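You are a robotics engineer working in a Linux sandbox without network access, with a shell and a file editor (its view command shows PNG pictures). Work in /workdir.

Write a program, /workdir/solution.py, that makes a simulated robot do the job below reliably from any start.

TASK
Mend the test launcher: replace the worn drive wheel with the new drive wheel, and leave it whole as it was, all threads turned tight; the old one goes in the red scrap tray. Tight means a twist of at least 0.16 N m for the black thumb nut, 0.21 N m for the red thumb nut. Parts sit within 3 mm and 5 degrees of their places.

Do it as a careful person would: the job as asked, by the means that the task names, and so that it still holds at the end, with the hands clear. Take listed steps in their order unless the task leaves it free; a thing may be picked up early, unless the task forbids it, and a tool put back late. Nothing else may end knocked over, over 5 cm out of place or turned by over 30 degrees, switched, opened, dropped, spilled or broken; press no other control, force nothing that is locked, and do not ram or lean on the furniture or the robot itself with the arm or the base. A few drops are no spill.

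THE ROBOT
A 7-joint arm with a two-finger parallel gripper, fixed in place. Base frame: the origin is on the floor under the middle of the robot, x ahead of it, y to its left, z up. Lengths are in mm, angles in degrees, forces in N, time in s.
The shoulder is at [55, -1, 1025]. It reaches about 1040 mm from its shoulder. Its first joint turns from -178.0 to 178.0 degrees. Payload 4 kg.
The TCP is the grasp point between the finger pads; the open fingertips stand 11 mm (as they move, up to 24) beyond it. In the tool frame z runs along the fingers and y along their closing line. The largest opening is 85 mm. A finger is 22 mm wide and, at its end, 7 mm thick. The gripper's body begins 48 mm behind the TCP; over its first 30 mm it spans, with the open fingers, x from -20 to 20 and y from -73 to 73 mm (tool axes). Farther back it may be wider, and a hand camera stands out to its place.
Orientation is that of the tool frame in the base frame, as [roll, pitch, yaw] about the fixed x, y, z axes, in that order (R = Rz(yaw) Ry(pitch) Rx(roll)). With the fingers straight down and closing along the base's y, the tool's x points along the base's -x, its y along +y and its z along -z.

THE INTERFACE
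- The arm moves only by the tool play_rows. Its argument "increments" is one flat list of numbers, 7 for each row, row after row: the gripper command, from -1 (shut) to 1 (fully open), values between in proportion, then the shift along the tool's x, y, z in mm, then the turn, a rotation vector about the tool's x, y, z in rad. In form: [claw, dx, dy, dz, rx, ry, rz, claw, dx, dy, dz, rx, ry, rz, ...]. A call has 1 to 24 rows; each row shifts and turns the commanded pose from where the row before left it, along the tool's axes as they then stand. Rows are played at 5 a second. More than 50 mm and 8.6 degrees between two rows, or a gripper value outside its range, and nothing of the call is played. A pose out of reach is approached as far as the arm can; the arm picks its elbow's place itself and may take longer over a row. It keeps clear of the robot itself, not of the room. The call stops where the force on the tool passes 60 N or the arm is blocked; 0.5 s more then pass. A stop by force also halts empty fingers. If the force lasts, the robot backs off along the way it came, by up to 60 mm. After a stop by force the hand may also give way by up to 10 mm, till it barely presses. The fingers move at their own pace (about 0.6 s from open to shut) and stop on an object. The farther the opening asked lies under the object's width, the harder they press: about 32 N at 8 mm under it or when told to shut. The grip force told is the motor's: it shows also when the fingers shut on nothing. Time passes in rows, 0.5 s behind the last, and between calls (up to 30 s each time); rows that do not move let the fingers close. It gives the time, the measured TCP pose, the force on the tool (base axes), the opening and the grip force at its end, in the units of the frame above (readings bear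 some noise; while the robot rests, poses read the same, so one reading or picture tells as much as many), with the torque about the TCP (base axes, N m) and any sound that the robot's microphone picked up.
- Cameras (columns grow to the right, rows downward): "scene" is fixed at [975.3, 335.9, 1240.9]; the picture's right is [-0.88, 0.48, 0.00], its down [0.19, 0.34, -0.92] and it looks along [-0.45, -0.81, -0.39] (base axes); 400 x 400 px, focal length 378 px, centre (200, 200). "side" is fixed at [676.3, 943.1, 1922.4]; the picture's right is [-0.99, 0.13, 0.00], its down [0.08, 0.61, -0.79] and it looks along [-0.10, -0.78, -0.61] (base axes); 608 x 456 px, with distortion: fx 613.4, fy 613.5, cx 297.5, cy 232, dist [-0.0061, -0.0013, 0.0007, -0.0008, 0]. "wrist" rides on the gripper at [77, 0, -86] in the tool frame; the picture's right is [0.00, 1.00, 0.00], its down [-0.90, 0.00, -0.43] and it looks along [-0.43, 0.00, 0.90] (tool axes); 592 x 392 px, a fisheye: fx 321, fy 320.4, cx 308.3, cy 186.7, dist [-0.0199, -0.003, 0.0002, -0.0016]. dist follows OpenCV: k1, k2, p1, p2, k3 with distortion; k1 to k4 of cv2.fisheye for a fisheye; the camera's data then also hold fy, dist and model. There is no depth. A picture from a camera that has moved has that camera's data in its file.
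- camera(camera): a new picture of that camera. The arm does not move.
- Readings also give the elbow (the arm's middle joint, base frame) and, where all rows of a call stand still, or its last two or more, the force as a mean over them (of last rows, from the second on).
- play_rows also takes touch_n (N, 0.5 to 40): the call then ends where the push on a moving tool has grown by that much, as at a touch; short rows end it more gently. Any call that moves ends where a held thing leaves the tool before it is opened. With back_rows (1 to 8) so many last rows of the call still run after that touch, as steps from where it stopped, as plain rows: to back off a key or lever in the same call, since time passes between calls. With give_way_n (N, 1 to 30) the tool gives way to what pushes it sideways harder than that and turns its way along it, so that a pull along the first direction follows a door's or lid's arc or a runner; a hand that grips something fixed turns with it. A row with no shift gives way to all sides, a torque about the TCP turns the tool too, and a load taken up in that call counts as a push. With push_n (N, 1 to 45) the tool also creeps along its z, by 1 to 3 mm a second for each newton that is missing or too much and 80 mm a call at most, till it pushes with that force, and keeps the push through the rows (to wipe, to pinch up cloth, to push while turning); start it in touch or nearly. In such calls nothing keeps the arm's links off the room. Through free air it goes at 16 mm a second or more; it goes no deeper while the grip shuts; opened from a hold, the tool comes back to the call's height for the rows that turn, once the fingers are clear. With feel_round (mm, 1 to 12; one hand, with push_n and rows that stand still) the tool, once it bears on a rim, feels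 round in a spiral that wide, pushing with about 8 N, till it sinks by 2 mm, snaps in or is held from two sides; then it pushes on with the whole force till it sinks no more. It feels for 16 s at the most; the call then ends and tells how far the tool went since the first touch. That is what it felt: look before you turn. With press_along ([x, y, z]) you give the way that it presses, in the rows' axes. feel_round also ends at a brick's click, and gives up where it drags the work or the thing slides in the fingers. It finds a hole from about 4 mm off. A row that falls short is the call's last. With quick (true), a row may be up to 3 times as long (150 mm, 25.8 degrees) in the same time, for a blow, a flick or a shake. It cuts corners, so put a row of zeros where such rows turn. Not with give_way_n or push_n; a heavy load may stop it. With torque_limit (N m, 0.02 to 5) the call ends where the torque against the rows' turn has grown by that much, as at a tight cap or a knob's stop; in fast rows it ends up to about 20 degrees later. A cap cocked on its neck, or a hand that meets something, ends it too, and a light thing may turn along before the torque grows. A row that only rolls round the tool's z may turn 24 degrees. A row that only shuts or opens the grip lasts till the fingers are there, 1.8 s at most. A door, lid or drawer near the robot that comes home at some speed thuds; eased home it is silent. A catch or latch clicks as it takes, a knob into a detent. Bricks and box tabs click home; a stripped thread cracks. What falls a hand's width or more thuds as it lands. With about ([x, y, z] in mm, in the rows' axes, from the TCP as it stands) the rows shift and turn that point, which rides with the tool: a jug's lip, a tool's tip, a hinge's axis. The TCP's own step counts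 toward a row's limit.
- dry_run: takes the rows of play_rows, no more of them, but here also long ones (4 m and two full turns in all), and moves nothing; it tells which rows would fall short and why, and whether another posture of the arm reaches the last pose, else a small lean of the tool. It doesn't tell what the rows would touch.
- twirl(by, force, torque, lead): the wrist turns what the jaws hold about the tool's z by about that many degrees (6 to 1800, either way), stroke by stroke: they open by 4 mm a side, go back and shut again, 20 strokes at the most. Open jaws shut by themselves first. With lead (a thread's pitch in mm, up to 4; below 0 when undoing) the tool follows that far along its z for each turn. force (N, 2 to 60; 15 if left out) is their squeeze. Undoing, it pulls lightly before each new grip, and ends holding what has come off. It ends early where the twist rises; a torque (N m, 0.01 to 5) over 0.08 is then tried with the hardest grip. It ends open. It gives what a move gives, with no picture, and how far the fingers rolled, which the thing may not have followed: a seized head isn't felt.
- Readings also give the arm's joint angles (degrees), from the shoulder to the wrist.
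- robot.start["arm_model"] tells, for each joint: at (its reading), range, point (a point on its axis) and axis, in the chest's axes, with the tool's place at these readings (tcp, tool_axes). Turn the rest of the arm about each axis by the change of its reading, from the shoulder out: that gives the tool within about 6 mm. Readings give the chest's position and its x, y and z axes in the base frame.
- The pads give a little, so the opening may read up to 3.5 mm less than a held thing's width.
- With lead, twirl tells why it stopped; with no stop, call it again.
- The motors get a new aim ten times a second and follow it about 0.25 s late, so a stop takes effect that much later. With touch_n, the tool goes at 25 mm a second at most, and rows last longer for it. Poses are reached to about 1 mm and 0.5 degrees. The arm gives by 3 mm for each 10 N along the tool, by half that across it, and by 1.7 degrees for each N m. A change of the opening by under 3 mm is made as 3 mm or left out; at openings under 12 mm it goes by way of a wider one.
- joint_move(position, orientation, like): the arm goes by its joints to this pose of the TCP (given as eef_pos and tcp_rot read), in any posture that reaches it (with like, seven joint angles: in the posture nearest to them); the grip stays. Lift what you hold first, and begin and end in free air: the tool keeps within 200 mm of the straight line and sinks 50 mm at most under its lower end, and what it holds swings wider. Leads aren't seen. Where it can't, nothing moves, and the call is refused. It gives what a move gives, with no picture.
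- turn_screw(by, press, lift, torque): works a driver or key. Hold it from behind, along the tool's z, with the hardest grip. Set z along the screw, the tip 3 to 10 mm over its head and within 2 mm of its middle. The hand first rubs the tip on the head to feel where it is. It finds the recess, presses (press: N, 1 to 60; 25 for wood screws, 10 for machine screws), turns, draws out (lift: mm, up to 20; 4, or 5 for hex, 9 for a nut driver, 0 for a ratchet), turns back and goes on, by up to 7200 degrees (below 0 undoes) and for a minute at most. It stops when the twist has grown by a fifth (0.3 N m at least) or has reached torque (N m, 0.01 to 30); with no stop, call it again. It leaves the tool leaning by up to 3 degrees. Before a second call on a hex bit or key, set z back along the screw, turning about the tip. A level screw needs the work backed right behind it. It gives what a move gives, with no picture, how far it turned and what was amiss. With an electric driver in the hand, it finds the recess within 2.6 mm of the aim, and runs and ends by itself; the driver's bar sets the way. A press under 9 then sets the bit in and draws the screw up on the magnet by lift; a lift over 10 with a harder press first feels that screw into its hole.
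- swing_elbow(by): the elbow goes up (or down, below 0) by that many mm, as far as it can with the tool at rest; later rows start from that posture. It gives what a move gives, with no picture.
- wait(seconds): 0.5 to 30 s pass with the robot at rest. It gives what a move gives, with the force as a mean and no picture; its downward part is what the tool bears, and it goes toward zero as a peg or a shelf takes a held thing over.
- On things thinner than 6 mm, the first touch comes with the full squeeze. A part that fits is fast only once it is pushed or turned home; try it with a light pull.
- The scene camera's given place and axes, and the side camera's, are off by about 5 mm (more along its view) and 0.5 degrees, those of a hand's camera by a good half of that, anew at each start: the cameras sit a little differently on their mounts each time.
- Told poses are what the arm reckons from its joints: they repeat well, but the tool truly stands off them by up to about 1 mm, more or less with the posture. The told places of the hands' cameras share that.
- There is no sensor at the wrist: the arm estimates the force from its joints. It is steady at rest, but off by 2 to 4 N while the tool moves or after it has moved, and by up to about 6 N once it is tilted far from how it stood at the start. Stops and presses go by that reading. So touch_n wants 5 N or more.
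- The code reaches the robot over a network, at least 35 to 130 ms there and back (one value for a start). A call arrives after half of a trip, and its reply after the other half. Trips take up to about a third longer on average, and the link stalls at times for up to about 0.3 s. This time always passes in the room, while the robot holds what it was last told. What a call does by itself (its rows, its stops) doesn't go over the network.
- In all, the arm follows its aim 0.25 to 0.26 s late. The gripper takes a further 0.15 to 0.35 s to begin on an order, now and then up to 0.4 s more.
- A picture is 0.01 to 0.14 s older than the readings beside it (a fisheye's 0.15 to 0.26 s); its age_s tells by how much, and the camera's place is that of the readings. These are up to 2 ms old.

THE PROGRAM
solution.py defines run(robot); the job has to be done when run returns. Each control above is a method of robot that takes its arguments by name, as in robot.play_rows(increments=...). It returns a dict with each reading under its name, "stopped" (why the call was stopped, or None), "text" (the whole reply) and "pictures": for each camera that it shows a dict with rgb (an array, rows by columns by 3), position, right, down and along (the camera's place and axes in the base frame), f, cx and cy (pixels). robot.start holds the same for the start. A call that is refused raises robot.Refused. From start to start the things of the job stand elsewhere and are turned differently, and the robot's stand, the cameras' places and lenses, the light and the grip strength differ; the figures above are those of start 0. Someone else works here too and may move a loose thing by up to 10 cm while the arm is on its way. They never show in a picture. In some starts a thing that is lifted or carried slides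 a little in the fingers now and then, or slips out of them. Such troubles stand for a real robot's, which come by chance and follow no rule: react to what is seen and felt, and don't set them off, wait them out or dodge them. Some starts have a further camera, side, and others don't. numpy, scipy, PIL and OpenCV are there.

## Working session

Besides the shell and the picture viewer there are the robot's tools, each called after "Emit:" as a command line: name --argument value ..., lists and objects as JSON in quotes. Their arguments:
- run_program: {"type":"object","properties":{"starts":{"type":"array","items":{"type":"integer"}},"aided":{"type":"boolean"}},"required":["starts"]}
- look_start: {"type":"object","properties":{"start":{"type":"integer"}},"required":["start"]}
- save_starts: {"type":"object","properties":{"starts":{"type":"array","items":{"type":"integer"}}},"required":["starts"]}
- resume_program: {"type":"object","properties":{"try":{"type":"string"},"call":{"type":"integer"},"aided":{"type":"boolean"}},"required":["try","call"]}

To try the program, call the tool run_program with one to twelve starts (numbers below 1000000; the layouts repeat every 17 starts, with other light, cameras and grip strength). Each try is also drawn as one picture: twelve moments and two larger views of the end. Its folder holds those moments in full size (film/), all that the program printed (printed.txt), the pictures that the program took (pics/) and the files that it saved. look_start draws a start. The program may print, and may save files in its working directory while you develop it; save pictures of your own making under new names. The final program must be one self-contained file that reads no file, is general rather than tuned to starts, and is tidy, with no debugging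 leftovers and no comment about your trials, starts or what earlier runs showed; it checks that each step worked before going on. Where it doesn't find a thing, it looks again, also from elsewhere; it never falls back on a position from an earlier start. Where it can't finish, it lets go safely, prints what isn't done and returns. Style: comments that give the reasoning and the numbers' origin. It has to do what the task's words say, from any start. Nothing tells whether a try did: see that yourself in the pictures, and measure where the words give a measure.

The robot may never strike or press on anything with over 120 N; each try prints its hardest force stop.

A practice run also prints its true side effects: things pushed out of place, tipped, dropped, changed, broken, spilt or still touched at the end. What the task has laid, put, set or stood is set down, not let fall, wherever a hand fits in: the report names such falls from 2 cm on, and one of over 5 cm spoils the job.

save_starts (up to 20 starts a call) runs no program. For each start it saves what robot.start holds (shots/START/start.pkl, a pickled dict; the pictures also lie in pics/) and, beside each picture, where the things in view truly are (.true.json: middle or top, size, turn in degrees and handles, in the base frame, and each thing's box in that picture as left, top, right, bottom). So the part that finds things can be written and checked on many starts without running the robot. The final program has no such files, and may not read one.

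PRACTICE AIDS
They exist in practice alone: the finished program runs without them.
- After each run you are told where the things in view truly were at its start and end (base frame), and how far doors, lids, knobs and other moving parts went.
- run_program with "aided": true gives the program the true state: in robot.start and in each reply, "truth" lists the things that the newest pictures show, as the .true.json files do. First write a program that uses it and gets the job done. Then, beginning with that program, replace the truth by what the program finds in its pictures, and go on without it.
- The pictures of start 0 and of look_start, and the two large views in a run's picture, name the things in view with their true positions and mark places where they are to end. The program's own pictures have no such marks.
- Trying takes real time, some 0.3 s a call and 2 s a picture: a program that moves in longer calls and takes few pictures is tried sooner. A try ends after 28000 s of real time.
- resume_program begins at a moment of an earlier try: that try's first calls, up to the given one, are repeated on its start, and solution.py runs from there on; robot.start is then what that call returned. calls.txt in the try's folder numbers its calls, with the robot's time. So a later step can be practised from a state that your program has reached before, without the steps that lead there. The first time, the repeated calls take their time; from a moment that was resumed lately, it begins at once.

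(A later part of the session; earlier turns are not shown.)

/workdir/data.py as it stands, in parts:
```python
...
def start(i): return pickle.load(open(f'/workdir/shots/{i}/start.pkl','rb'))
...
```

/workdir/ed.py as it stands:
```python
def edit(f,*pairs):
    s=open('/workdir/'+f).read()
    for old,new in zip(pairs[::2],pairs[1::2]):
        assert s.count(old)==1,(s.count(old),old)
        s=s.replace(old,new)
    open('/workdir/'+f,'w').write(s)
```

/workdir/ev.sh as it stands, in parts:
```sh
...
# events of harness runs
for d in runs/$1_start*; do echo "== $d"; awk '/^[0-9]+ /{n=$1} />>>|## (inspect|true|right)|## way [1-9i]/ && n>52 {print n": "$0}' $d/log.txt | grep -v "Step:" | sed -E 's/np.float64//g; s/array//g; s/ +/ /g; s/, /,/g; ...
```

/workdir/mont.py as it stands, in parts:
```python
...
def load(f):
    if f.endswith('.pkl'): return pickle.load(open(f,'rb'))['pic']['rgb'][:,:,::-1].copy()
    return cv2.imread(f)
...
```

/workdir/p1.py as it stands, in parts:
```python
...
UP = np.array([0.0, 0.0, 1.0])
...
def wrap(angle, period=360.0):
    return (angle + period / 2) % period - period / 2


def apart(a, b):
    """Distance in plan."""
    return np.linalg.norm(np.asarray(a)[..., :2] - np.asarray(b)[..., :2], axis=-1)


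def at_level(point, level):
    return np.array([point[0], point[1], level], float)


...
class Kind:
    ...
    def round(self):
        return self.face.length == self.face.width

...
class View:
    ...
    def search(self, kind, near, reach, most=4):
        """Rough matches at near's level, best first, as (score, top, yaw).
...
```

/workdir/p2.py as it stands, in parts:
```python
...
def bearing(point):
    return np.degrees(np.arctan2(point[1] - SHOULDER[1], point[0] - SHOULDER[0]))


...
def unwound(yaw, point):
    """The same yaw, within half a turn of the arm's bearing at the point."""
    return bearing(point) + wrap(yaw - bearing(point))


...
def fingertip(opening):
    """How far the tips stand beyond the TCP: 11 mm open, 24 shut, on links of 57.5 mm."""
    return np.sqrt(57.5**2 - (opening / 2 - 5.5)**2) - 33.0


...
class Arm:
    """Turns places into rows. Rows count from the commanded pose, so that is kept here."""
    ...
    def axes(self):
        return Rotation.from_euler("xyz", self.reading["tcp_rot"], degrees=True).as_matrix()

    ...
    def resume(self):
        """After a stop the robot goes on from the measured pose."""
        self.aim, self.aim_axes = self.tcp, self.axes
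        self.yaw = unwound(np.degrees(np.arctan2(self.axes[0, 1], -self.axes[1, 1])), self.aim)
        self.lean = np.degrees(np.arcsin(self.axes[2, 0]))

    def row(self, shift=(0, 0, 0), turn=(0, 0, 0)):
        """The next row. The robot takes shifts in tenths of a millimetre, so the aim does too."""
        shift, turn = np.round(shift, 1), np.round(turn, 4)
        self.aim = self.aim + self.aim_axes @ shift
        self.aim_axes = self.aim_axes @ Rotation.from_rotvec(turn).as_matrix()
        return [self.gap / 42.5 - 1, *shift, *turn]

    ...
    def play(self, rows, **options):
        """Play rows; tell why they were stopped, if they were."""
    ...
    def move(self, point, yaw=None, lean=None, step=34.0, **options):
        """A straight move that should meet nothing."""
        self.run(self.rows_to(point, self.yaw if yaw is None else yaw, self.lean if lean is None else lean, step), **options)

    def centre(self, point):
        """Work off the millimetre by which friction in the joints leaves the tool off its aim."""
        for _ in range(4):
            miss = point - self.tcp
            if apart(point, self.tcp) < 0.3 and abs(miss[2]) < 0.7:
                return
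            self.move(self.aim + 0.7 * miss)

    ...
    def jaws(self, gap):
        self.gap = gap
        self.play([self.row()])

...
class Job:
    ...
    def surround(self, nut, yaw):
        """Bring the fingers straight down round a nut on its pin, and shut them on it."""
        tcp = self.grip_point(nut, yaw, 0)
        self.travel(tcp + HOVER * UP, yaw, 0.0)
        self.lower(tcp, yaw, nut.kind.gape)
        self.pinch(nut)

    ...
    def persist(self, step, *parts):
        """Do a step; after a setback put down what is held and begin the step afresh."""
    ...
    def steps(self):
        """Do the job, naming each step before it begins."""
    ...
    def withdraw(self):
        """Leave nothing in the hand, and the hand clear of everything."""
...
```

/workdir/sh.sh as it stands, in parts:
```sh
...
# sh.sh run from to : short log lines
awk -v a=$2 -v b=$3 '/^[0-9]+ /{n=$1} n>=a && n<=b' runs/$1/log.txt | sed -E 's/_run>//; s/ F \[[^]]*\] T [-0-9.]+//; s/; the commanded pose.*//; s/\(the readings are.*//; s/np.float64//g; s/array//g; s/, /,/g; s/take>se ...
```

```bash
cd /workdir && sed -n 378,432p runs/028_start117/log.txt | sed -E 's/_run>//; s/; the commanded pose.*//; s/np.float64//g; s/array//g; s/, /,/g' | cut -c1-260
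```

```text
336 t720 fasten>tighten>jaws 1  p [424.1,-412.2,852.3] r [180,0,42] F [0,-1,2] T 0.07 el [182,-280,1315] j [-65,47,-31,80,25,60,72] op 41.7  
337 t723 fasten>tighten 13  p [423.7,-411.5,852.8] r [180,0,-49] F [0,-1,2] T -0.16 el [228,-231,1333] j [-53,43,-8,80,6,57,-5] op 41.7  
338 t740 fasten>tighten>twirl twirl {'by': 720,'force': 30,'torque': 0.4,'lead': 1.25} p [423.7,-410.9,851.6] r [-180,0,149] F [0,-1,3] T 0.06 el [327,-152,1312] j [-28,46,37,82,-30,62,-140] op 41.7 the twist at the wrist rose to the torque asked for 
   ## twirl the twist at the wrist rose to the torque asked for 150.0 3
339 t754 fasten>tighten>twirl twirl {'by': 90,'force': 30,'torque': 0.4,'lead': 1.25} p [423.7,-411.0,850.2] r [-180,0,120] F [0,0,2] T -0.12 el [346,-141,1299] j [-25,49,44,82,-36,64,-165] op 44.9 the twist at the wrist rose to the torque asked for 
   ## twirl the twist at the wrist rose to the torque asked for 20.0 2
340 t755 fasten 1  p [423.7,-410.9,875.0] r [180,0,120] F [-1,-1,0] T -0.11 el [339,-135,1309] j [-24,47,45,80,-34,67,-166] op 44.9  
341 t757 fasten>touch>jaws 1  p [423.9,-410.8,875.3] r [-180,0,120] F [0,-1,1] T -0.2 el [339,-135,1309] j [-24,47,45,80,-34,68,-166] op 0.0  
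342 t758 fasten>touch 1  p [424.4,-411.5,875.1] r [-180,0,120] F [0,-1,1] T -0.14 el [339,-136,1309] j [-25,47,45,80,-34,68,-166] op 0.0  
343 t760 fasten>touch>feel_down 12 {'touch_n': 7} p [424.7,-411.7,864.0] r [-180,0,120] F [-1,-1,2] T 0.09 el [343,-138,1304] j [-25,48,45,80,-35,66,-166] op 0.0 stopped in row 9: the force on the tool changed by as much as was asked
344 t761 fasten>touch 1  p [424.2,-411.1,884.0] r [-180,0,120] F [-1,1,2] T -0.16 el [337,-134,1312] j [-24,46,46,79,-34,69,-166] op 0.0  
345 t762 fasten>touch>jaws 1  p [424.5,-411.5,884.2] r [180,0,120] F [-1,1,2] T -0.17 el [337,-134,1312] j [-24,46,46,79,-34,69,-166] op 85.0  
   ## nut above 0.1
   ## way 6 24
346 t763 fasten>tighten>surround>travel 1  p [424.0,-411.6,894.5] r [180,0,120] F [0,-1,2] T -0.2 el [334,-132,1316] j [-24,46,46,78,-33,70,-167] op 85.0  
347 t765 fasten>tighten>surround>travel 23  p [434.9,-399.6,894.3] r [180,0,89] F [0,-1,2] T 0.07 el [462,-119,1065] j [-14,84,117,79,-89,118,-175] op 85.0  
>>> Trying again: the arm fell short.
348 t766 untwist 6  p [433.3,-399.5,923.5] r [180,0,89] F [1,0,1] T -0.15 el [458,-119,1094] j [-15,80,116,77,-85,118,-176] op 85.0  
   ## way 1 6
349 t767 untwist>travel 3  p [431.1,-399.0,942.7] r [180,0,90] F [-1,0,2] T 0.06 el [454,-121,1109] j [-15,78,116,76,-84,118,-176] op 85.0  
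   ## way 0 20
350 t768 fasten>tighten>surround>travel>lift_elbow swing_elbow {'by': 200} p [431.3,-398.8,942.5] r [180,0,90] F [-2,0,2] T 0.04 el [455,-120,1109] j [-15,78,116,76,-84,118,-176] op 85.0  
351 t769 fasten>tighten>surround>travel 19  p [431.0,-397.3,942.2] r [180,0,90] F [-1,0,2] T 0.04 el [455,-119,1109] j [-15,78,116,76,-84,118,-175] op 85.0  
>>> Trying again: the arm fell short.
352 t770 untwist 4  p [429.8,-396.1,963.2] r [180,0,90] F [0,-1,1] T -0.27 el [451,-114,1132] j [-14,74,115,74,-80,118,-175] op 85.0  
   ## way 1 6
353 t770 untwist>travel 2  p [427.8,-395.9,974.6] r [180,0,90] F [-2,0,0] T 0.06 el [448,-115,1141] j [-14,73,115,74,-80,118,-175] op 85.0  
   ## way 0 20
354 t771 fasten>tighten>surround>travel>lift_elbow swing_elbow {'by': 200} p [427.7,-395.9,974.3] r [180,0,90] F [-2,-1,0] T 0.07 el [448,-115,1140] j [-14,73,115,74,-80,118,-175] op 85.0  
355 t772 fasten>tighten>surround>travel 19  p [427.8,-395.8,973.1] r [180,0,90] F [-1,-1,0] T 0.13 el [449,-114,1140] j [-14,73,115,74,-80,118,-175] op 85.0  
>>> Trying again: the arm fell short.
356 t773 untwist 3  p [426.1,-395.7,983.3] r [180,0,90] F [0,-1,0] T -0.02 el [446,-115,1148] j [-15,72,115,73,-79,118,-175] op 85.0  
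   ## way 1 6
357 t774 untwist>travel 1  p [424.3,-395.0,992.3] r [180,0,90] F [-1,-1,1] T -0.09 el [443,-113,1159] j [-14,71,114,73,-77,118,-176] op 85.0  
   ## way 0 20
358 t775 fasten>tighten>surround>travel>lift_elbow swing_elbow {'by': 200} p [424.5,-394.9,992.6] r [180,0,90] F [-1,0,1] T -0.09 el [443,-113,1159] j [-14,71,114,72,-77,118,-176] op 85.0  
359 t776 fasten>tighten>surround>travel 19  p [423.4,-394.4,991.6] r [180,0,90] F [0,-1,2] T -0.08 el [443,-113,1158] j [-14,71,114,73,-77,118,-175] op 85.0  
>>> Trying again: the arm fell short.
360 t776 untwist 3  p [422.5,-394.3,999.5] r [180,1,90] F [-1,-1,2] T -0.1 el [442,-111,1164] j [-14,70,115,72,-77,118,-176] op 85.0  
   ## way 1 6
361 t777 untwist>travel 1  p [421.0,-394.1,1010.5] r [179,1,91] F [-1,-1,0] T -0.26 el [438,-112,1172] j [-14,69,115,72,-76,118,-175] op 85.0  
362 t778 untwist>travel>lift_elbow swing_elbow {'by': 200} p [421.1,-394.0,1010.7] r [179,1,91] F [-1,-1,0] T -0.22 el [438,-111,1172] j [-14,69,115,72,-76,118,-175] op 85.0  
363 t780 untwist>travel 5  p [329.9,-294.1,1110.3] r [180,1,90] F [0,-1,0] T -0.17 el [374,1,1305] j [3,47,115,84,-47,111,-170] op 85.0  
364 t781 untwist>travel>lift_elbow swing_elbow {'by': 200} p [330.2,-294.5,1110.0] r [180,1,90] F [-1,0,0] T -0.01 el [348,12,1332] j [5,42,108,84,-42,106,-176] op 85.0  
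365 t790 untwist>swing_to joint_move {'position': [330.71943544733466,-294.46729406009825,1110.0]} p [330.8,-294.7,1110.0] r [-180,-25,-48] F [0,1,2] T -0.32 el [44,41,1443] j [-76,-6,-26,105,-4,55,5] op 85.0  
   ## way 6 7
366 t793 fasten>tighten>surround>travel 6  p [482.2,-352.9,989.6] r [180,0,-40] F [-2,0,1] T -0.17 el [205,-217,1355] j [-55,39,-30,66,19,80,-12] op 85.0  
367 t794 fasten>tighten>surround>travel 3  p [482.8,-352.6,896.9] r [180,0,-40] F [-2,-1,2] T 0.04 el [219,-239,1332] j [-55,44,-29,76,21,66,-15] op 85.0  
368 t797 fasten>tighten>surround>lower>jaws 1  p [482.6,-352.4,896.4] r [180,0,-40] F [-1,0,2] T 0.03 el [219,-239,1332] j [-55,44,-29,76,21,66,-15] op 39.8  
369 t797 fasten>tighten>surround>lower 1  p [482.4,-352.1,876.7] r [180,0,-40] F [-2,1,1] T -0.03 el [224,-244,1326] j [-55,45,-28,77,22,64,-16] op 39.8  
370 t798 fasten>tighten>surround>lower>centre 1  p [481.8,-353.3,878.0] r [180,0,-40] F [-1,1,2] T -0.02 el [223,-244,1326] j [-55,45,-28,77,22,64,-16] op 39.8  
371 t799 fasten>tighten>surround>lower>centre 1  p [482.9,-353.5,876.8] r [180,0,-40] F [-1,1,2] T 0.02 el [224,-245,1325] j [-55,45,-28,77,22,64,-16] op 39.8  
372 t800 fasten>tighten>surround>lower>centre 1  p [482.9,-353.7,878.1] r [180,0,-40] F [-1,0,1] T 0.02 el [224,-244,1326] j [-55,45,-28,77,22,64,-16] op 39.8  
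373 t800 fasten>tighten>surround>lower>centre 1  p [482.2,-354.1,877.7] r [180,0,-40] F [0,-1,2] T 0.03 el [224,-244,1326] j [-55,45,-28,77,22,64,-16] op 39.8  
374 t802 fasten>tighten>surround>lower 7 {'touch_n': 10} p [481.9,-354.1,850.5] r [180,0,-40] F [0,0,2] T -0.06 el [231,-251,1316] j [-55,47,-27,79,22,60,-16] op 39.8  
```

```bash
cd /workdir && python3 - <<'E'
from ed import edit
edit('p2.py', '''        self.yaw = unwound(np.degrees(np.arctan2(self.axes[0, 1], -self.axes[1, 1])), self.aim)
''', '''        # The pose leaves whole turns open; the last joint tells which way the hand is wound.
        wound = bearing(self.aim) + self.reading["joint angles"][6]
        self.yaw = wound + wrap(np.degrees(np.arctan2(self.axes[0, 1], -self.axes[1, 1])) - wound)
''')
E
python3 - <<'E'
# how far is the true yaw from bearing + last joint, over all logged readings?
import re,glob,numpy as np
worst=[]
for f in glob.glob('/workdir/runs/02[0-8]_*/log.txt'):
    for l in open(f):
        m=re.search(r' p \[([^]]*)\] r \[([^]]*)\].* j \[([^]]*)\]',l)
        if not m: continue
        p,r,j=[np.array(eval('['+g+']'),float) for g in m.groups()]
        b=np.degrees(np.arctan2(p[1],p[0]-60))
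        d=(r[2]-(b+j[6])+180)%360-180
        worst.append((abs(d),f.split('/')[-2],l.split()[0],l.split()[2],j.tolist()))
worst.sort(reverse=True)
a=np.array([w[0] for w in worst]); print(len(a),np.percentile(a,[50,90,99,99.9,100]))
for w in worst[:12]: print(w)
E
head -50 e3.py
```

```text
20158 [  8.85293018  20.13435706  48.93731858 144.51017138 172.96387877]
(np.float64(172.96387876558646), '020_start16', '154', '_run>take>seize>locate><genexpr>>inspect>travel>lift_elbow', [-44.0, 26.0, 9.0, 79.0, 171.0, -51.0, -169.0])
(np.float64(167.01933461684706), '020_start16', '141', '_run>take>seize>locate>look_from', [-92.0, 47.0, -4.0, 44.0, 153.0, -87.0, -93.0])
(np.float64(166.96152525176973), '020_start16', '142', '_run>take>seize>locate>look_from', [-92.0, 47.0, -4.0, 43.0, 153.0, -88.0, -93.0])
(np.float64(166.060542382594), '020_start16', '140', '_run>take>seize>locate>look_from', [-92.0, 47.0, -4.0, 45.0, 153.0, -87.0, -92.0])
(np.float64(163.95683964713407), '020_start16', '146', '_run>take>seize>locate>look_from', [-60.0, 32.0, 15.0, 69.0, 158.0, -59.0, -145.0])
(np.float64(163.94895688742565), '020_start16', '144', '_run>take>seize>locate>look_from>look', [-60.0, 32.0, 15.0, 69.0, 158.0, -59.0, -145.0])
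(np.float64(163.8666211856816), '020_start16', '143', '_run>take>seize>locate>look_from', [-60.0, 32.0, 15.0, 69.0, 158.0, -59.0, -145.0])
(np.float64(158.31053055902623), '020_start16', '139', '_run>take>seize>locate>look_from', [-94.0, 50.0, -5.0, 58.0, 153.0, -72.0, -84.0])
(np.float64(157.30102444140567), '020_start16', '138', '_run>take>seize>right>inspect>travel', [-96.0, 54.0, -10.0, 62.0, 156.0, -65.0, -83.0])
(np.float64(154.48862175787235), '020_start16', '156', '_run>take>seize>locate><genexpr>>inspect>travel>lift_elbow', [-49.0, 40.0, 38.0, 95.0, 146.0, -30.0, -169.0])
(np.float64(153.4075014634463), '020_start16', '147', '_run>take>seize>locate>look_from', [4.0, 38.0, 65.0, 77.0, 140.0, -61.0, -165.0])
(np.float64(153.31692537054954), '020_start16', '150', '_run>take>seize>locate>look_from', [4.0, 38.0, 65.0, 77.0, 139.0, -61.0, -165.0])

def let_fall(job, rng, point):
    """open the jaws in mid move"""
    arm = job.arm
    job.travel(point, unwound(arm.yaw, point), job.hold_lean)
    way = turned(rng.uniform(0, 360))[:, 0] * rng.uniform(20, 80)
    arm.gap = job.held.kind.girth + 14
    arm.go(arm.aim + way, step=np.linalg.norm(way) / 3.5)
    arm.jaws(0.0); job.holding()
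def _run(robot):
    job = Job(robot); arm = job.arm
    rng = np.random.default_rng(int(abs(robot.start['pictures']['scene']['rgb'].sum())) % 9999)
    for step in job.steps():
        if 'red nuts' in step: break
    for part in (job.red_nuts[0],) * 3 + (job.new_wheel,) * 2:
        try:
            if job.holding() and job.held is not part: job.persist(lambda: None)
            if not job.held: job.persist(job.take, part)
            places = [p for p in job.table.clearings(job.things()) if apart(p, SHOULDER) < 610]
            let_fall(job, rng, places[rng.integers(min(len(places), 10))] + 170 * UP)
            print('dropped', part.name)
            job.persist(job.take, part)
            print('recovered', part.name)
        except (Unfinished, robot.Refused) as e:
            print('FAILED', part.name, e)
    job.withdraw()
```

```bash
cd /workdir && cat > e6.py <<'E'

def breakaway(job, nut):
    arm = job.arm
    job.surround(nut, bearing(nut.top) - 30)
    arm.play([arm.row()] * 3)
    t0 = arm.reading['wrist_torque'][2]; y0 = arm.reading['tcp_rot'][2]
    ts = []
    for i in range(26):
        arm.yaw += 1.5
        arm.play([arm.row(turn=(0, 0, -np.radians(1.5)))])
        ts.append(arm.reading['wrist_torque'][2])
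    print('BREAK', nut.name, 'rest', t0, 'peak', round(max(abs(np.array(ts))), 2), 'tail', round(float(np.mean(ts[-6:])), 2), ts)
    arm.jaws(42.0); arm.move(arm.aim + 30 * UP)
def _run(robot):
    job = Job(robot)
    for step in job.steps(): print(step)
    print('job done')
    for nut in job.red_nuts: breakaway(job, nut)
    for part in (*job.red_nuts, job.guard): job.persist(job.remove, part)
    for nut in job.black_nuts: breakaway(job, nut)
    job.withdraw()
E
cat p1.py p2.py dev.py e6.py > solution.py; python3 -c "import ast;ast.parse(open('solution.py').read())"
```

```text
(no output)
```

Emit:
run_program --starts '[117,122]'

```text
start 117: the program ran to its end; ended at 1688 s after 831 calls; force stops 0; side effects: none; picture: runs/029_start117/film.png
truly, at the start (base frame, mm): wheel guard middle [453.0, -382.0, 860.0], turned -135.0 degrees; drive wheel middle [482.0, -353.0, 814.0], turned -135.0 degrees; drive wheel middle [145.0, -535.0, 751.0], turned -95.0 degrees; black thumb nut middle [482.0, -353.0, 833.0], turned -135.0 degrees; red thumb nut middle [523.0, -311.0, 863.0], turned -135.0 degrees; red thumb nut middle [382.0, -453.0, 863.0], turned -135.0 degrees; worn drive wheel middle [424.0, -411.0, 814.0], turned -135.0 degrees; red scrap tray top [587.0, -177.0, 743.0], turned -135.0 degrees
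truly, at the end (base frame, mm): wheel guard middle [364.0, -291.0, 752.0], turned -135.0 degrees; drive wheel middle [482.0, -353.0, 814.0], turned -135.0 degrees; drive wheel middle [424.0, -411.0, 814.0], turned -65.0 degrees; black thumb nut middle [482.0, -353.0, 833.0], turned -98.0 degrees; red thumb nut middle [625.0, -301.0, 747.0], turned -107.0 degrees; black thumb nut middle [424.0, -411.0, 833.0], turned -151.0 degrees; red thumb nut middle [272.0, -442.0, 747.0], turned -112.0 degrees; worn drive wheel middle [586.0, -176.0, 755.0], turned -165.0 degrees; red scrap tray top [587.0, -177.0, 743.0], turned -135.0 degrees; leaflet middle [744.0, -523.0, 873.0], turned -146.0 degrees; scrap tray middle [587.0, -177.0, 755.0], turned -135.0 degrees
find the launcher, the new wheel and the tray
take off the red nuts and the guard
take the worn wheel off and put it in the tray
fit the new wheel and tighten the black nuts
fit the guard and tighten the red nuts
job done
BREAK red nut rest -0.01 peak 0.25 tail -0.0 [-0.22, -0.25, -0.12, 0.07, 0.12, -0.07, 0.05, -0.09, 0.06, -0.07, -0.04, 0.1, -0.12, 0.07, -0.12, 0.08, -0.02, -0.06, -0.22, -0.2, -0.03, -0.12, 0.04, 0.05, 0.06, -0.01]
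BREAK red nut rest -0.25 peak 0.63 tail -0.05 [-0.59, -0.2, -0.04, -0.52, -0.37, -0.44, -0.63, -0.58, -0.15, -0.42, -0.45, -0.28, -0.19, -0.27, -0.13, -0.06, -0.18, -0.01, -0.12, 0.0, -0.2, -0.14, 0.18, 0.01, -0.08, -0.06]
BREAK black nut rest 0.08 peak 0.24 tail -0.03 [0.01, -0.08, -0.19, -0.24, -0.12, -0.13, -0.21, -0.22, -0.12, -0.2, -0.06, -0.12, -0.15, -0.05, -0.06, -0.06, 0.02, -0.04, 0.05, 0.11, -0.03, -0.07, -0.05, 0.04, -0.06, 0.02]
BREAK black nut rest -0.09 peak 0.38 tail -0.12 [-0.36, -0.23, -0.2, -0.19, -0.01, -0.13, 0.0, 0.05, -0.27, -0.18, -0.22, -0.36, -0.38, -0.32, -0.29, -0.19, -0.2, -0.21, -0.23, -0.15, -0.12, -0.28, -0.16, 0.01, -0.05, -0.11]

start 122: the program ran to its end; ended at 1712 s after 825 calls; force stops 0; side effects: none; picture: runs/029_start122/film.png
truly, at the start (base frame, mm): wheel guard middle [417.0, -347.0, 860.0], turned -135.0 degrees; drive wheel middle [446.0, -318.0, 814.0], turned -135.0 degrees; drive wheel middle [247.0, -522.0, 751.0], turned 170.0 degrees; black thumb nut middle [446.0, -318.0, 833.0], turned -135.0 degrees; red thumb nut middle [488.0, -276.0, 863.0], turned -135.0 degrees; black thumb nut middle [388.0, -376.0, 833.0], turned -135.0 degrees; red thumb nut middle [346.0, -417.0, 863.0], turned -135.0 degrees; worn drive wheel middle [388.0, -376.0, 814.0], turned -135.0 degrees; red scrap tray top [552.0, -142.0, 743.0], turned -135.0 degrees; scrap tray middle [552.0, -142.0, 755.0], turned -135.0 degrees; used cork middle [688.0, 8.0, 753.0], turned 15.0 degrees; used frame middle [714.0, 15.0, 757.0], turned 15.0 degrees
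truly, at the end (base frame, mm): wheel guard middle [513.0, -441.0, 752.0], turned -135.0 degrees; drive wheel middle [446.0, -318.0, 814.0], turned -135.0 degrees; drive wheel middle [388.0, -376.0, 814.0], turned -160.0 degrees; black thumb nut middle [446.0, -318.0, 833.0], turned -97.0 degrees; red thumb nut middle [366.0, -217.0, 747.0], turned -142.0 degrees; black thumb nut middle [388.0, -376.0, 833.0], turned -107.0 degrees; red thumb nut middle [266.0, -327.0, 747.0], turned -157.0 degrees; worn drive wheel middle [552.0, -141.0, 755.0], turned 150.0 degrees; red scrap tray top [552.0, -141.0, 743.0], turned -135.0 degrees; leaflet middle [564.0, -631.0, 873.0], turned -152.0 degrees; scrap tray middle [552.0, -141.0, 755.0], turned -135.0 degrees
find the launcher, the new wheel and the tray
take off the red nuts and the guard
take the worn wheel off and put it in the tray
fit the new wheel and tighten the black nuts
fit the guard and tighten the red nuts
Trying again: the jaws did not shut on the red nut.
job done
BREAK red nut rest 0.03 peak 0.43 tail -0.1 [-0.13, -0.12, -0.14, -0.16, -0.05, -0.08, -0.16, -0.09, 0.04, -0.16, -0.19, -0.43, -0.41, -0.27, -0.11, -0.17, -0.02, 0.07, -0.03, -0.32, -0.31, 0.0, -0.06, 0.0, -0.06, -0.15]
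BREAK red nut rest 0.09 peak 0.43 tail -0.02 [-0.15, -0.11, -0.07, -0.04, 0.04, -0.05, -0.12, -0.34, -0.43, -0.05, -0.16, -0.15, -0.3, -0.27, 0.0, -0.25, -0.25, -0.23, 0.13, -0.12, -0.14, 0.06, 0.08, -0.09, -0.06, 0.05]
BREAK black nut rest 0.17 peak 0.36 tail -0.05 [-0.1, -0.25, -0.26, -0.19, -0.35, -0.36, -0.24, -0.17, -0.23, -0.24, -0.26, -0.17, -0.18, -0.18, -0.19, -0.15, -0.06, -0.07, 0.03, 0.02, 0.07, -0.05, -0.1, -0.07, -0.02, -0.12]
BREAK black nut rest -0.09 peak 0.45 tail -0.1 [-0.36, -0.34, -0.23, -0.29, -0.2, -0.16, -0.19, -0.06, 0.12, -0.19, -0.27, -0.28, -0.45, -0.37, -0.41, -0.28, -0.26, -0.2, -0.19, -0.2, -0.19, -0.06, -0.14, -0.02, -0.11, -0.08]
```

```bash
cd /workdir; f=$(ls runs/027_*/truth_*.pkl | tail -1); python3 - "$f" <<'E'
import pickle,sys
for t in pickle.load(open(sys.argv[1],'rb')): print({k:v for k,v in t.items() if k!='box'})
E
grep -n "twirl" runs/029_start117/log.txt | sed -E 's/_run>//; s/; the commanded pose.*//; s/, /,/g' | cut -c1-250; grep -n -B8 -A6 "did not shut" runs/029_start122/log.txt | sed -E 's/_run>//; s/; the commanded pose.*//; s/, /,/g' | cut -c1-250
```

```text
{'name': 'wheel guard', 'centre': [352.0, -228.0, 752.0], 'size': [228.0, 42.0, 24.0], 'yaw': -135.0, 'tilt': 0, 'foot_top_z': [740.0, 764.0]}
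{'name': 'drive wheel', 'centre': [482.0, -282.0, 814.0], 'size': [58.0, 58.0, 22.0], 'yaw': -135.0, 'tilt': 0, 'foot_top_z': [803.0, 825.0]}
{'name': 'drive wheel', 'centre': [423.0, -340.0, 863.0], 'size': [58.0, 58.0, 22.0], 'yaw': 101.0, 'tilt': 180, 'foot_top_z': [852.0, 875.0]}
{'name': 'black thumb nut', 'centre': [482.0, -282.0, 833.0], 'size': [30.0, 30.0, 15.0], 'yaw': -135.0, 'tilt': 0, 'foot_top_z': [825.0, 840.0]}
{'name': 'red thumb nut', 'centre': [629.0, -235.0, 747.0], 'size': [30.0, 30.0, 15.0], 'yaw': -141.0, 'tilt': 0, 'foot_top_z': [740.0, 755.0]}
{'name': 'black thumb nut', 'centre': [204.0, -375.0, 747.0], 'size': [30.0, 30.0, 15.0], 'yaw': -135.0, 'tilt': 0, 'foot_top_z': [740.0, 755.0]}
{'name': 'red thumb nut', 'centre': [276.0, -386.0, 747.0], 'size': [30.0, 30.0, 15.0], 'yaw': -126.0, 'tilt': 0, 'foot_top_z': [740.0, 755.0]}
{'name': 'worn drive wheel', 'centre': [587.0, -105.0, 755.0], 'size': [58.0, 58.0, 22.0], 'yaw': 154.0, 'tilt': 0, 'foot_top_z': [744.0, 766.0]}
{'name': 'red scrap tray', 'top': [587.0, -106.0, 743.0], 'size': [120.0, 90.0], 'yaw': -135.0}
{'name': 'leaflet', 'centre': [669.0, -467.0, 873.0], 'size': [420.0, 193.0, 265.0], 'yaw': -145.0, 'tilt': 0, 'foot_top_z': [740.0, 1005.0]}
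{'name': 'scrap tray', 'centre': [587.0, -106.0, 755.0], 'size': [130.0, 100.0, 30.0], 'yaw': -135.0, 'tilt': 0, 'foot_top_z': [740.0, 770.0]}
384:342 t754 fasten>tighten>twirl twirl {'by': 720,'force': 30,'torque': 0.4,'lead': 1.25} p [423.7,-410.8,853.7] r [180,0,-65] F [-1,1,1] T -0.03 el [276,-191,1331] j [-40,43,15,80,-12,58,-7] op 44.1 the twist at the wrist rose to the torque asked f
385:   ## twirl the twist at the wrist rose to the torque asked for 190.0 4
386:343 t765 fasten>tighten>twirl twirl {'by': 90,'force': 30,'torque': 0.4,'lead': 1.25} p [423.5,-410.3,853.8] r [180,0,-65] F [-2,-1,2] T -0.05 el [276,-191,1331] j [-40,43,15,80,-12,58,-8] op 42.1 the twist at the wrist rose to the torque asked f
387:   ## twirl the twist at the wrist rose to the torque asked for 1.0 2
412:366 t800 fasten>tighten>twirl twirl {'by': 720,'force': 30,'torque': 0.4,'lead': 1.25} p [482.7,-353.7,850.7] r [180,0,-45] F [0,0,2] T -0.08 el [296,-169,1330] j [-35,43,10,80,-8,58,1] op 44.5 the twist at the wrist rose to the torque asked for 
413:   ## twirl the twist at the wrist rose to the torque asked for 2.0 2
414:367 t813 fasten>tighten>twirl twirl {'by': 90,'force': 30,'torque': 0.4,'lead': 1.25} p [482.4,-353.8,850.3] r [180,0,-68] F [-1,0,3] T -0.16 el [307,-156,1328] j [-31,44,16,80,-13,58,-18] op 44.9 the twist at the wrist rose to the torque asked f
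415:   ## twirl the twist at the wrist rose to the torque asked for 22.0 2
523:462 t1007 fasten>tighten>twirl twirl {'by': 720,'force': 30,'torque': 0.4,'lead': 1.25} p [524.0,-311.4,883.5] r [180,0,-173] F [0,-2,1] T -0.11 el [359,-72,1313] j [-12,46,42,77,-32,68,-116] op 42.1 the twist at the wrist rose to the torque aske
524:   ## twirl the twist at the wrist rose to the torque asked for 164.0 3
525:463 t1019 fasten>tighten>twirl twirl {'by': 90,'force': 30,'torque': 0.4,'lead': 1.25} p [524.3,-311.5,883.5] r [180,0,-177] F [0,-1,2] T -0.01 el [360,-70,1312] j [-12,46,43,77,-32,68,-119] op 42.1 the twist at the wrist rose to the torque asked
526:   ## twirl the twist at the wrist rose to the torque asked for 1.0 2
606:535 t1212 fasten>tighten>twirl twirl {'by': 720,'force': 30,'torque': 0.4,'lead': 1.25} p [382.2,-453.3,883.2] r [-180,0,-81] F [-1,0,3] T -0.04 el [256,-203,1337] j [-45,42,18,77,-14,63,-16] op 42.1 the twist at the wrist rose to the torque aske
607:   ## twirl the twist at the wrist rose to the torque asked for 190.0 4
608:536 t1225 fasten>tighten>twirl twirl {'by': 90,'force': 30,'torque': 0.4,'lead': 1.25} p [382.1,-453.5,883.4] r [-180,0,-89] F [0,-1,1] T 0.02 el [261,-200,1336] j [-44,42,20,77,-15,63,-23] op 42.1 the twist at the wrist rose to the torque asked 
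609:   ## twirl the twist at the wrist rose to the torque asked for 1.0 2
518-451 t1040 fasten>put_on>take>seize>lower 1  p [263.3,-323.6,795.0] r [-180,15,-90] F [0,0,1] T 0.02 el [183,-238,1349] j [-62,40,3,105,-11,50,-18] op 38.8  
519-452 t1040 fasten>put_on>take>seize>lower>centre 1  p [264.0,-323.8,795.2] r [-180,15,-90] F [0,0,0] T -0.06 el [184,-238,1349] j [-61,40,3,105,-11,50,-18] op 38.8  
520-453 t1042 fasten>put_on>take>seize>lower 7 {'touch_n': 10} p [263.7,-323.9,768.7] r [-180,15,-90] F [-1,-2,1] T 0.04 el [191,-254,1334] j [-62,43,3,105,-12,46,-17] op 38.8  
521-454 t1043 fasten>put_on>take>seize>lower>centre 1  p [263.8,-324.1,769.1] r [-180,15,-90] F [-1,-2,1] T 0.05 el [191,-253,1334] j [-62,43,3,105,-12,46,-17] op 38.8  
522-455 t1044 fasten>put_on>take>seize>lower>centre 1  p [264.3,-322.8,769.2] r [-180,15,-90] F [0,-2,1] T -0.03 el [191,-253,1335] j [-62,42,3,106,-12,46,-17] op 38.8  
523-456 t1045 fasten>put_on>take>seize>lower>centre 1  p [263.9,-323.9,768.2] r [-180,15,-90] F [0,-1,2] T -0.06 el [191,-254,1334] j [-62,43,3,105,-12,46,-17] op 38.8  
524-457 t1046 fasten>put_on>take>seize>lower>centre 1  p [264.0,-323.8,768.3] r [-180,15,-90] F [-1,-1,2] T -0.06 el [191,-254,1334] j [-62,43,3,105,-12,46,-17] op 38.8  
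525-458 t1047 fasten>put_on>take>seize>grip>pinch>jaws 1  p [264.0,-323.8,768.3] r [-180,15,-90] F [0,-1,2] T -0.06 el [191,-254,1334] j [-62,43,3,105,-12,46,-17] op 0.0  
526:>>> Trying again: the jaws did not shut on the red nut.
527-459 t1048 jaws 1  p [264.0,-323.8,768.3] r [-180,15,-90] F [-1,-1,2] T -0.06 el [191,-254,1334] j [-62,43,3,105,-12,46,-17] op 20.0  
528-   ## suspects []
529-   ## way 1 15
530-460 t1049 fasten>locate>look_from>travel 1  p [263.7,-323.4,782.1] r [-180,15,-90] F [-3,0,0] T -0.12 el [187,-245,1342] j [-61,41,3,105,-12,48,-17] op 20.0  
531-461 t1052 fasten>locate>look_from>travel 14  p [275.8,-446.1,1044.7] r [180,-25,-45] F [1,0,-1] T -0.05 el [77,-80,1438] j [-74,11,-4,100,-13,47,32] op 85.2  
532-462 t1053 fasten>locate>look_from>look 2  p [275.6,-446.0,1044.7] r [180,-25,-45] F [0,0,-1] T 0.07 el [77,-80,1438] j [-74,11,-4,100,-13,47,32] op 85.2  
```

```bash
cd /workdir && grep -n "job done" -B3 runs/029_start117/log.txt | cut -c1-150; grep -n "job done" -B3 runs/029_start122/log.txt | cut -c1-150; sed -n 540,546p runs/029_start117/calls.txt | cut -c1-160; python3 -c "
import pickle,glob
for s in ('117','122'):
    d=pickle.load(open(sorted(glob.glob('runs/029_start%s/look_*.pkl'%s))[-1],'rb')); print(d['middle'].tolist(),d['yaw'],d['mount'].tolist())
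"
```

```text
614-541 t1231 _run>fasten>touch 1  p [382.8, -453.4, 915.0] r [180, 0, -89] F [-1, -1, 1] T 0.12 el [255, -192, 1345] j [-43, 40, 21, 74, -14, 68, -24
615-542 t1233 _run>fasten>touch>jaws 1  p [382.6, -453.3, 914.6] r [180, 0, -89] F [-1, 0, 2] T -0.06 el [255, -192, 1345] j [-43, 40, 21, 74, -14, 68
616-   ## nut above -0.2
617:>>> job done
625-539 t1248 _run>fasten>touch 1  p [346.5, -417.3, 915.2] r [-180, 0, 152] F [-1, -1, -2] T 0.07 el [272, -143, 1359] j [-32, 37, 39, 87, -24, 65, -
626-540 t1249 _run>fasten>touch>jaws 1  p [346.4, -417.4, 915.0] r [-180, 0, 152] F [-1, -1, -2] T 0.07 el [272, -143, 1359] j [-32, 37, 39, 87, -24, 
627-   ## nut above -0.1
628:>>> job done
540 1230.7 s play_rows
541 1231.4 s play_rows
542 1233.0 s play_rows
543 1235.0 s play_rows
544 1236.3 s play_rows
545 1237.0 s play_rows
546 1237.8 s play_rows
[453.46938678684023, -382.380440522641, 739.8636479149833] -135.01054408668134 [0.043521941893686945, -2.4905263425279296, 2.0867698287875456, -0.005202552228007408, 0.001751881697139322, -0.0011535488680011247]
[417.007671944378, -346.86122468361475, 739.7636479149833] -135.03888830983263 [-0.9688360021952848, -0.9463961192267625, -4.610539197556078, -0.008053620670930132, 0.0028419232329326056, -0.0011011419887886863]
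```

```bash
cd /workdir && cat > e7.py <<'E'

def true_yaw(r, at):
    ts = [t for t in r.get('truth', []) if 'nut' in t['name'] and apart(t['centre'], at) < 5]
    return ts[0]['yaw'] if ts else None
def curve(robot, arm, top):
    yaw = bearing(top) - 30
    tcp = top + (24.2 - 12 - 0) * UP * 0 + (fingertip(29.6) - 12) * UP
    arm.move(at_level(arm.aim, 930)); arm.gap = 42.0
    arm.move(at_level(top, 930), yaw, 0.0)
    y = lambda: true_yaw(robot.camera(camera='wrist'), top)
    print('before grip', y())
    arm.move(tcp + 26 * UP); arm.centre(tcp + 26 * UP); arm.move(tcp, step=4); arm.centre(tcp)
    arm.jaws(0.0)
    print('after grip', y(), arm.opening, arm.reading['finger_force'], 'in reply', true_yaw(arm.reading, top))
    h0 = arm.reading['tcp_rot'][2]
    for way, n in ((1, 24), (-1, 36)):
        out = []
        for i in range(n):
            arm.yaw += 2 * way
            arm.play([arm.row(turn=(0, 0, -way * np.radians(2.0)))])
            out.append('%.0f/%s/%.2f' % (wrap(arm.reading['tcp_rot'][2] - h0), true_yaw(arm.reading, top), arm.reading['wrist_torque'][2]))
        print(way, ' '.join(out).replace('.0/', '/'))
    arm.jaws(42.0); print('open', y()); arm.move(arm.aim + 30 * UP)
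def _run(robot):
    arm = Arm(robot)
    arm.move(at_level(arm.aim, 960))
    r = robot.camera(camera='side' if 'side' in robot.start['pictures'] else 'scene')
    tops = [at_level(t['centre'], 871) for t in r['truth'] if t['name'] == 'red thumb nut']
    print(tops)
    for top in sorted(tops, key=lambda t: -t[0]): curve(robot, arm, top)
E
cat p1.py p2.py dev.py e7.py > solution.py; python3 -c "import ast;ast.parse(open('solution.py').read())"
```

```text
(no output)
```

Emit:
resume_program --try "029_start117" --call 542 --aided true

```text
start 117: the program crashed; ended at 1234 s after 2 calls; force stops 0; side effects: none; picture: runs/030_start117/film.png
truly, at the start (base frame, mm): wheel guard middle [453.0, -382.0, 860.0], turned -135.0 degrees; drive wheel middle [482.0, -353.0, 814.0], turned -135.0 degrees; drive wheel middle [145.0, -535.0, 751.0], turned -95.0 degrees; black thumb nut middle [482.0, -353.0, 833.0], turned -135.0 degrees; red thumb nut middle [523.0, -311.0, 863.0], turned -135.0 degrees; red thumb nut middle [382.0, -453.0, 863.0], turned -135.0 degrees; worn drive wheel middle [424.0, -411.0, 814.0], turned -135.0 degrees; red scrap tray top [587.0, -177.0, 743.0], turned -135.0 degrees
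truly, at the end (base frame, mm): wheel guard middle [453.0, -381.0, 860.0], turned -135.0 degrees; drive wheel middle [482.0, -353.0, 814.0], turned -135.0 degrees; drive wheel middle [424.0, -411.0, 814.0], turned -65.0 degrees; black thumb nut middle [482.0, -353.0, 833.0], turned -134.0 degrees; red thumb nut middle [523.0, -311.0, 863.0], turned -155.0 degrees; black thumb nut middle [424.0, -411.0, 833.0], turned -176.0 degrees; red thumb nut middle [382.0, -453.0, 863.0], turned -157.0 degrees; worn drive wheel middle [586.0, -176.0, 755.0], turned -165.0 degrees; red scrap tray top [587.0, -177.0, 743.0], turned -135.0 degrees; leaflet middle [744.0, -523.0, 873.0], turned -146.0 degrees; scrap tray middle [587.0, -177.0, 755.0], turned -135.0 degrees
Traceback (most recent call last):
  File "solution.py", line 1520, in run
    _run(_Spy(robot))
    ~~~~^^^^^^^^^^^^^
  File "solution.py", line 1547, in _run
    r = robot.camera(camera='side' if 'side' in robot.start['pictures'] else 'scene')
  File "solution.py", line 1492, in g
    if st[-2] == 'inspect':
       ~~^^^^
IndexError: list index out of range
```

```bash
cd /workdir && sed -i "s/if st\[-2\] == 'inspect':/if st[-2:-1] == ['inspect']:/" dev.py && cat p1.py p2.py dev.py e7.py > solution.py
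```

```text
(no output)
```

Emit:
resume_program --try "029_start117" --call 542 --aided true

```text
start 117: the program ran to its end; ended at 1350 s after 150 calls; force stops 0; side effects: none; picture: runs/031_start117/film.png
truly, at the start (base frame, mm): wheel guard middle [453.0, -382.0, 860.0], turned -135.0 degrees; drive wheel middle [482.0, -353.0, 814.0], turned -135.0 degrees; drive wheel middle [145.0, -535.0, 751.0], turned -95.0 degrees; black thumb nut middle [482.0, -353.0, 833.0], turned -135.0 degrees; red thumb nut middle [523.0, -311.0, 863.0], turned -135.0 degrees; red thumb nut middle [382.0, -453.0, 863.0], turned -135.0 degrees; worn drive wheel middle [424.0, -411.0, 814.0], turned -135.0 degrees; red scrap tray top [587.0, -177.0, 743.0], turned -135.0 degrees
truly, at the end (base frame, mm): wheel guard middle [453.0, -381.0, 860.0], turned -135.0 degrees; drive wheel middle [482.0, -353.0, 814.0], turned -135.0 degrees; drive wheel middle [424.0, -411.0, 814.0], turned -65.0 degrees; black thumb nut middle [482.0, -353.0, 833.0], turned -134.0 degrees; red thumb nut middle [523.0, -311.0, 863.0], turned -156.0 degrees; black thumb nut middle [424.0, -411.0, 833.0], turned -176.0 degrees; red thumb nut middle [382.0, -453.0, 863.0], turned -163.0 degrees; worn drive wheel middle [586.0, -176.0, 755.0], turned -165.0 degrees; red scrap tray top [587.0, -177.0, 743.0], turned -135.0 degrees; leaflet middle [744.0, -523.0, 873.0], turned -146.0 degrees; scrap tray middle [587.0, -177.0, 755.0], turned -135.0 degrees
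[array([ 523., -311.,  871.]), array([ 382., -453.,  871.])]
before grip -155.0
after grip -155.0 30.0 35.8 in reply -155.0
1 1/-154/-0.17 4/-152/-0.16 6/-150/0.05 8/-148/0.20 10/-146/-0.16 12/-144/-0.06 14/-142/-0.01 16/-140/-0.12 18/-138/-0.14 20/-136/-0.12 22/-134/0.02 24/-132/-0.03 26/-130/0.00 28/-128/0.09 30/-126/-0.13 32/-124/-0.12 34/-122/0.04 36/-120/0.01 38/-118/-0.08 40/-116/-0.01 42/-114/-0.03 44/-112/-0.04 46/-110/0.01 48/-108/-0.09
-1 46/-110/0.03 44/-112/0.10 42/-114/0.09 40/-116/0.07 38/-118/0.07 36/-120/0.11 34/-122/0.05 32/-124/0.13 30/-126/-0.02 28/-128/-0.06 26/-130/0.01 24/-132/0.02 22/-134/-0.02 20/-136/-0.06 18/-138/-0.08 16/-140/0.08 14/-142/0.06 12/-144/0.17 10/-146/0.30 8/-148/0.33 6/-149/-0.09 5/-151/-0.10 3/-153/-0.02 0/-154/0.24 -1/-156/0.19 -3/-156/0.34 -6/-156/0.28 -7/-156/0.16 -10/-156/0.22 -12/-156/0.08 -14/-156/0.13 -16/-156/0.22 -18/-156/-0.08 -20/-156/-0.17 -22/-156/-0.10 -23/-156/0.05
open -156.0
before grip -157.0
after grip -157.0 28.5 36.0 in reply -157.0
1 2/-155/-0.32 4/-153/-0.35 6/-151/-0.22 8/-149/-0.24 10/-147/-0.40 12/-145/-0.42 14/-143/-0.48 16/-141/-0.26 18/-139/-0.22 20/-137/-0.22 22/-135/-0.18 24/-132/-0.02 26/-130/-0.07 28/-128/-0.25 30/-125/-0.05 32/-123/-0.03 35/-121/0.01 36/-119/0.05 39/-116/-0.05 40/-114/0.06 42/-112/-0.02 45/-110/-0.16 47/-108/-0.13 48/-106/-0.05
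-1 47/-108/-0.05 44/-110/-0.02 42/-112/-0.08 41/-114/0.01 39/-116/0.00 36/-118/-0.06 34/-120/-0.03 33/-122/0.06 30/-124/-0.01 29/-125/0.05 26/-127/-0.22 24/-129/-0.15 23/-131/-0.09 21/-133/0.09 19/-134/-0.32 17/-136/0.32 15/-138/0.05 13/-140/0.01 11/-141/0.42 9/-143/0.38 7/-145/0.42 5/-147/0.37 3/-148/0.39 1/-150/0.66 -1/-152/0.51 -3/-153/0.70 -4/-155/0.71 -6/-157/0.62 -8/-158/0.57 -10/-160/0.51 -12/-160/0.75 -14/-161/0.68 -17/-161/0.70 -18/-162/0.67 -20/-162/0.64 -22/-163/0.56
open -163.0
```

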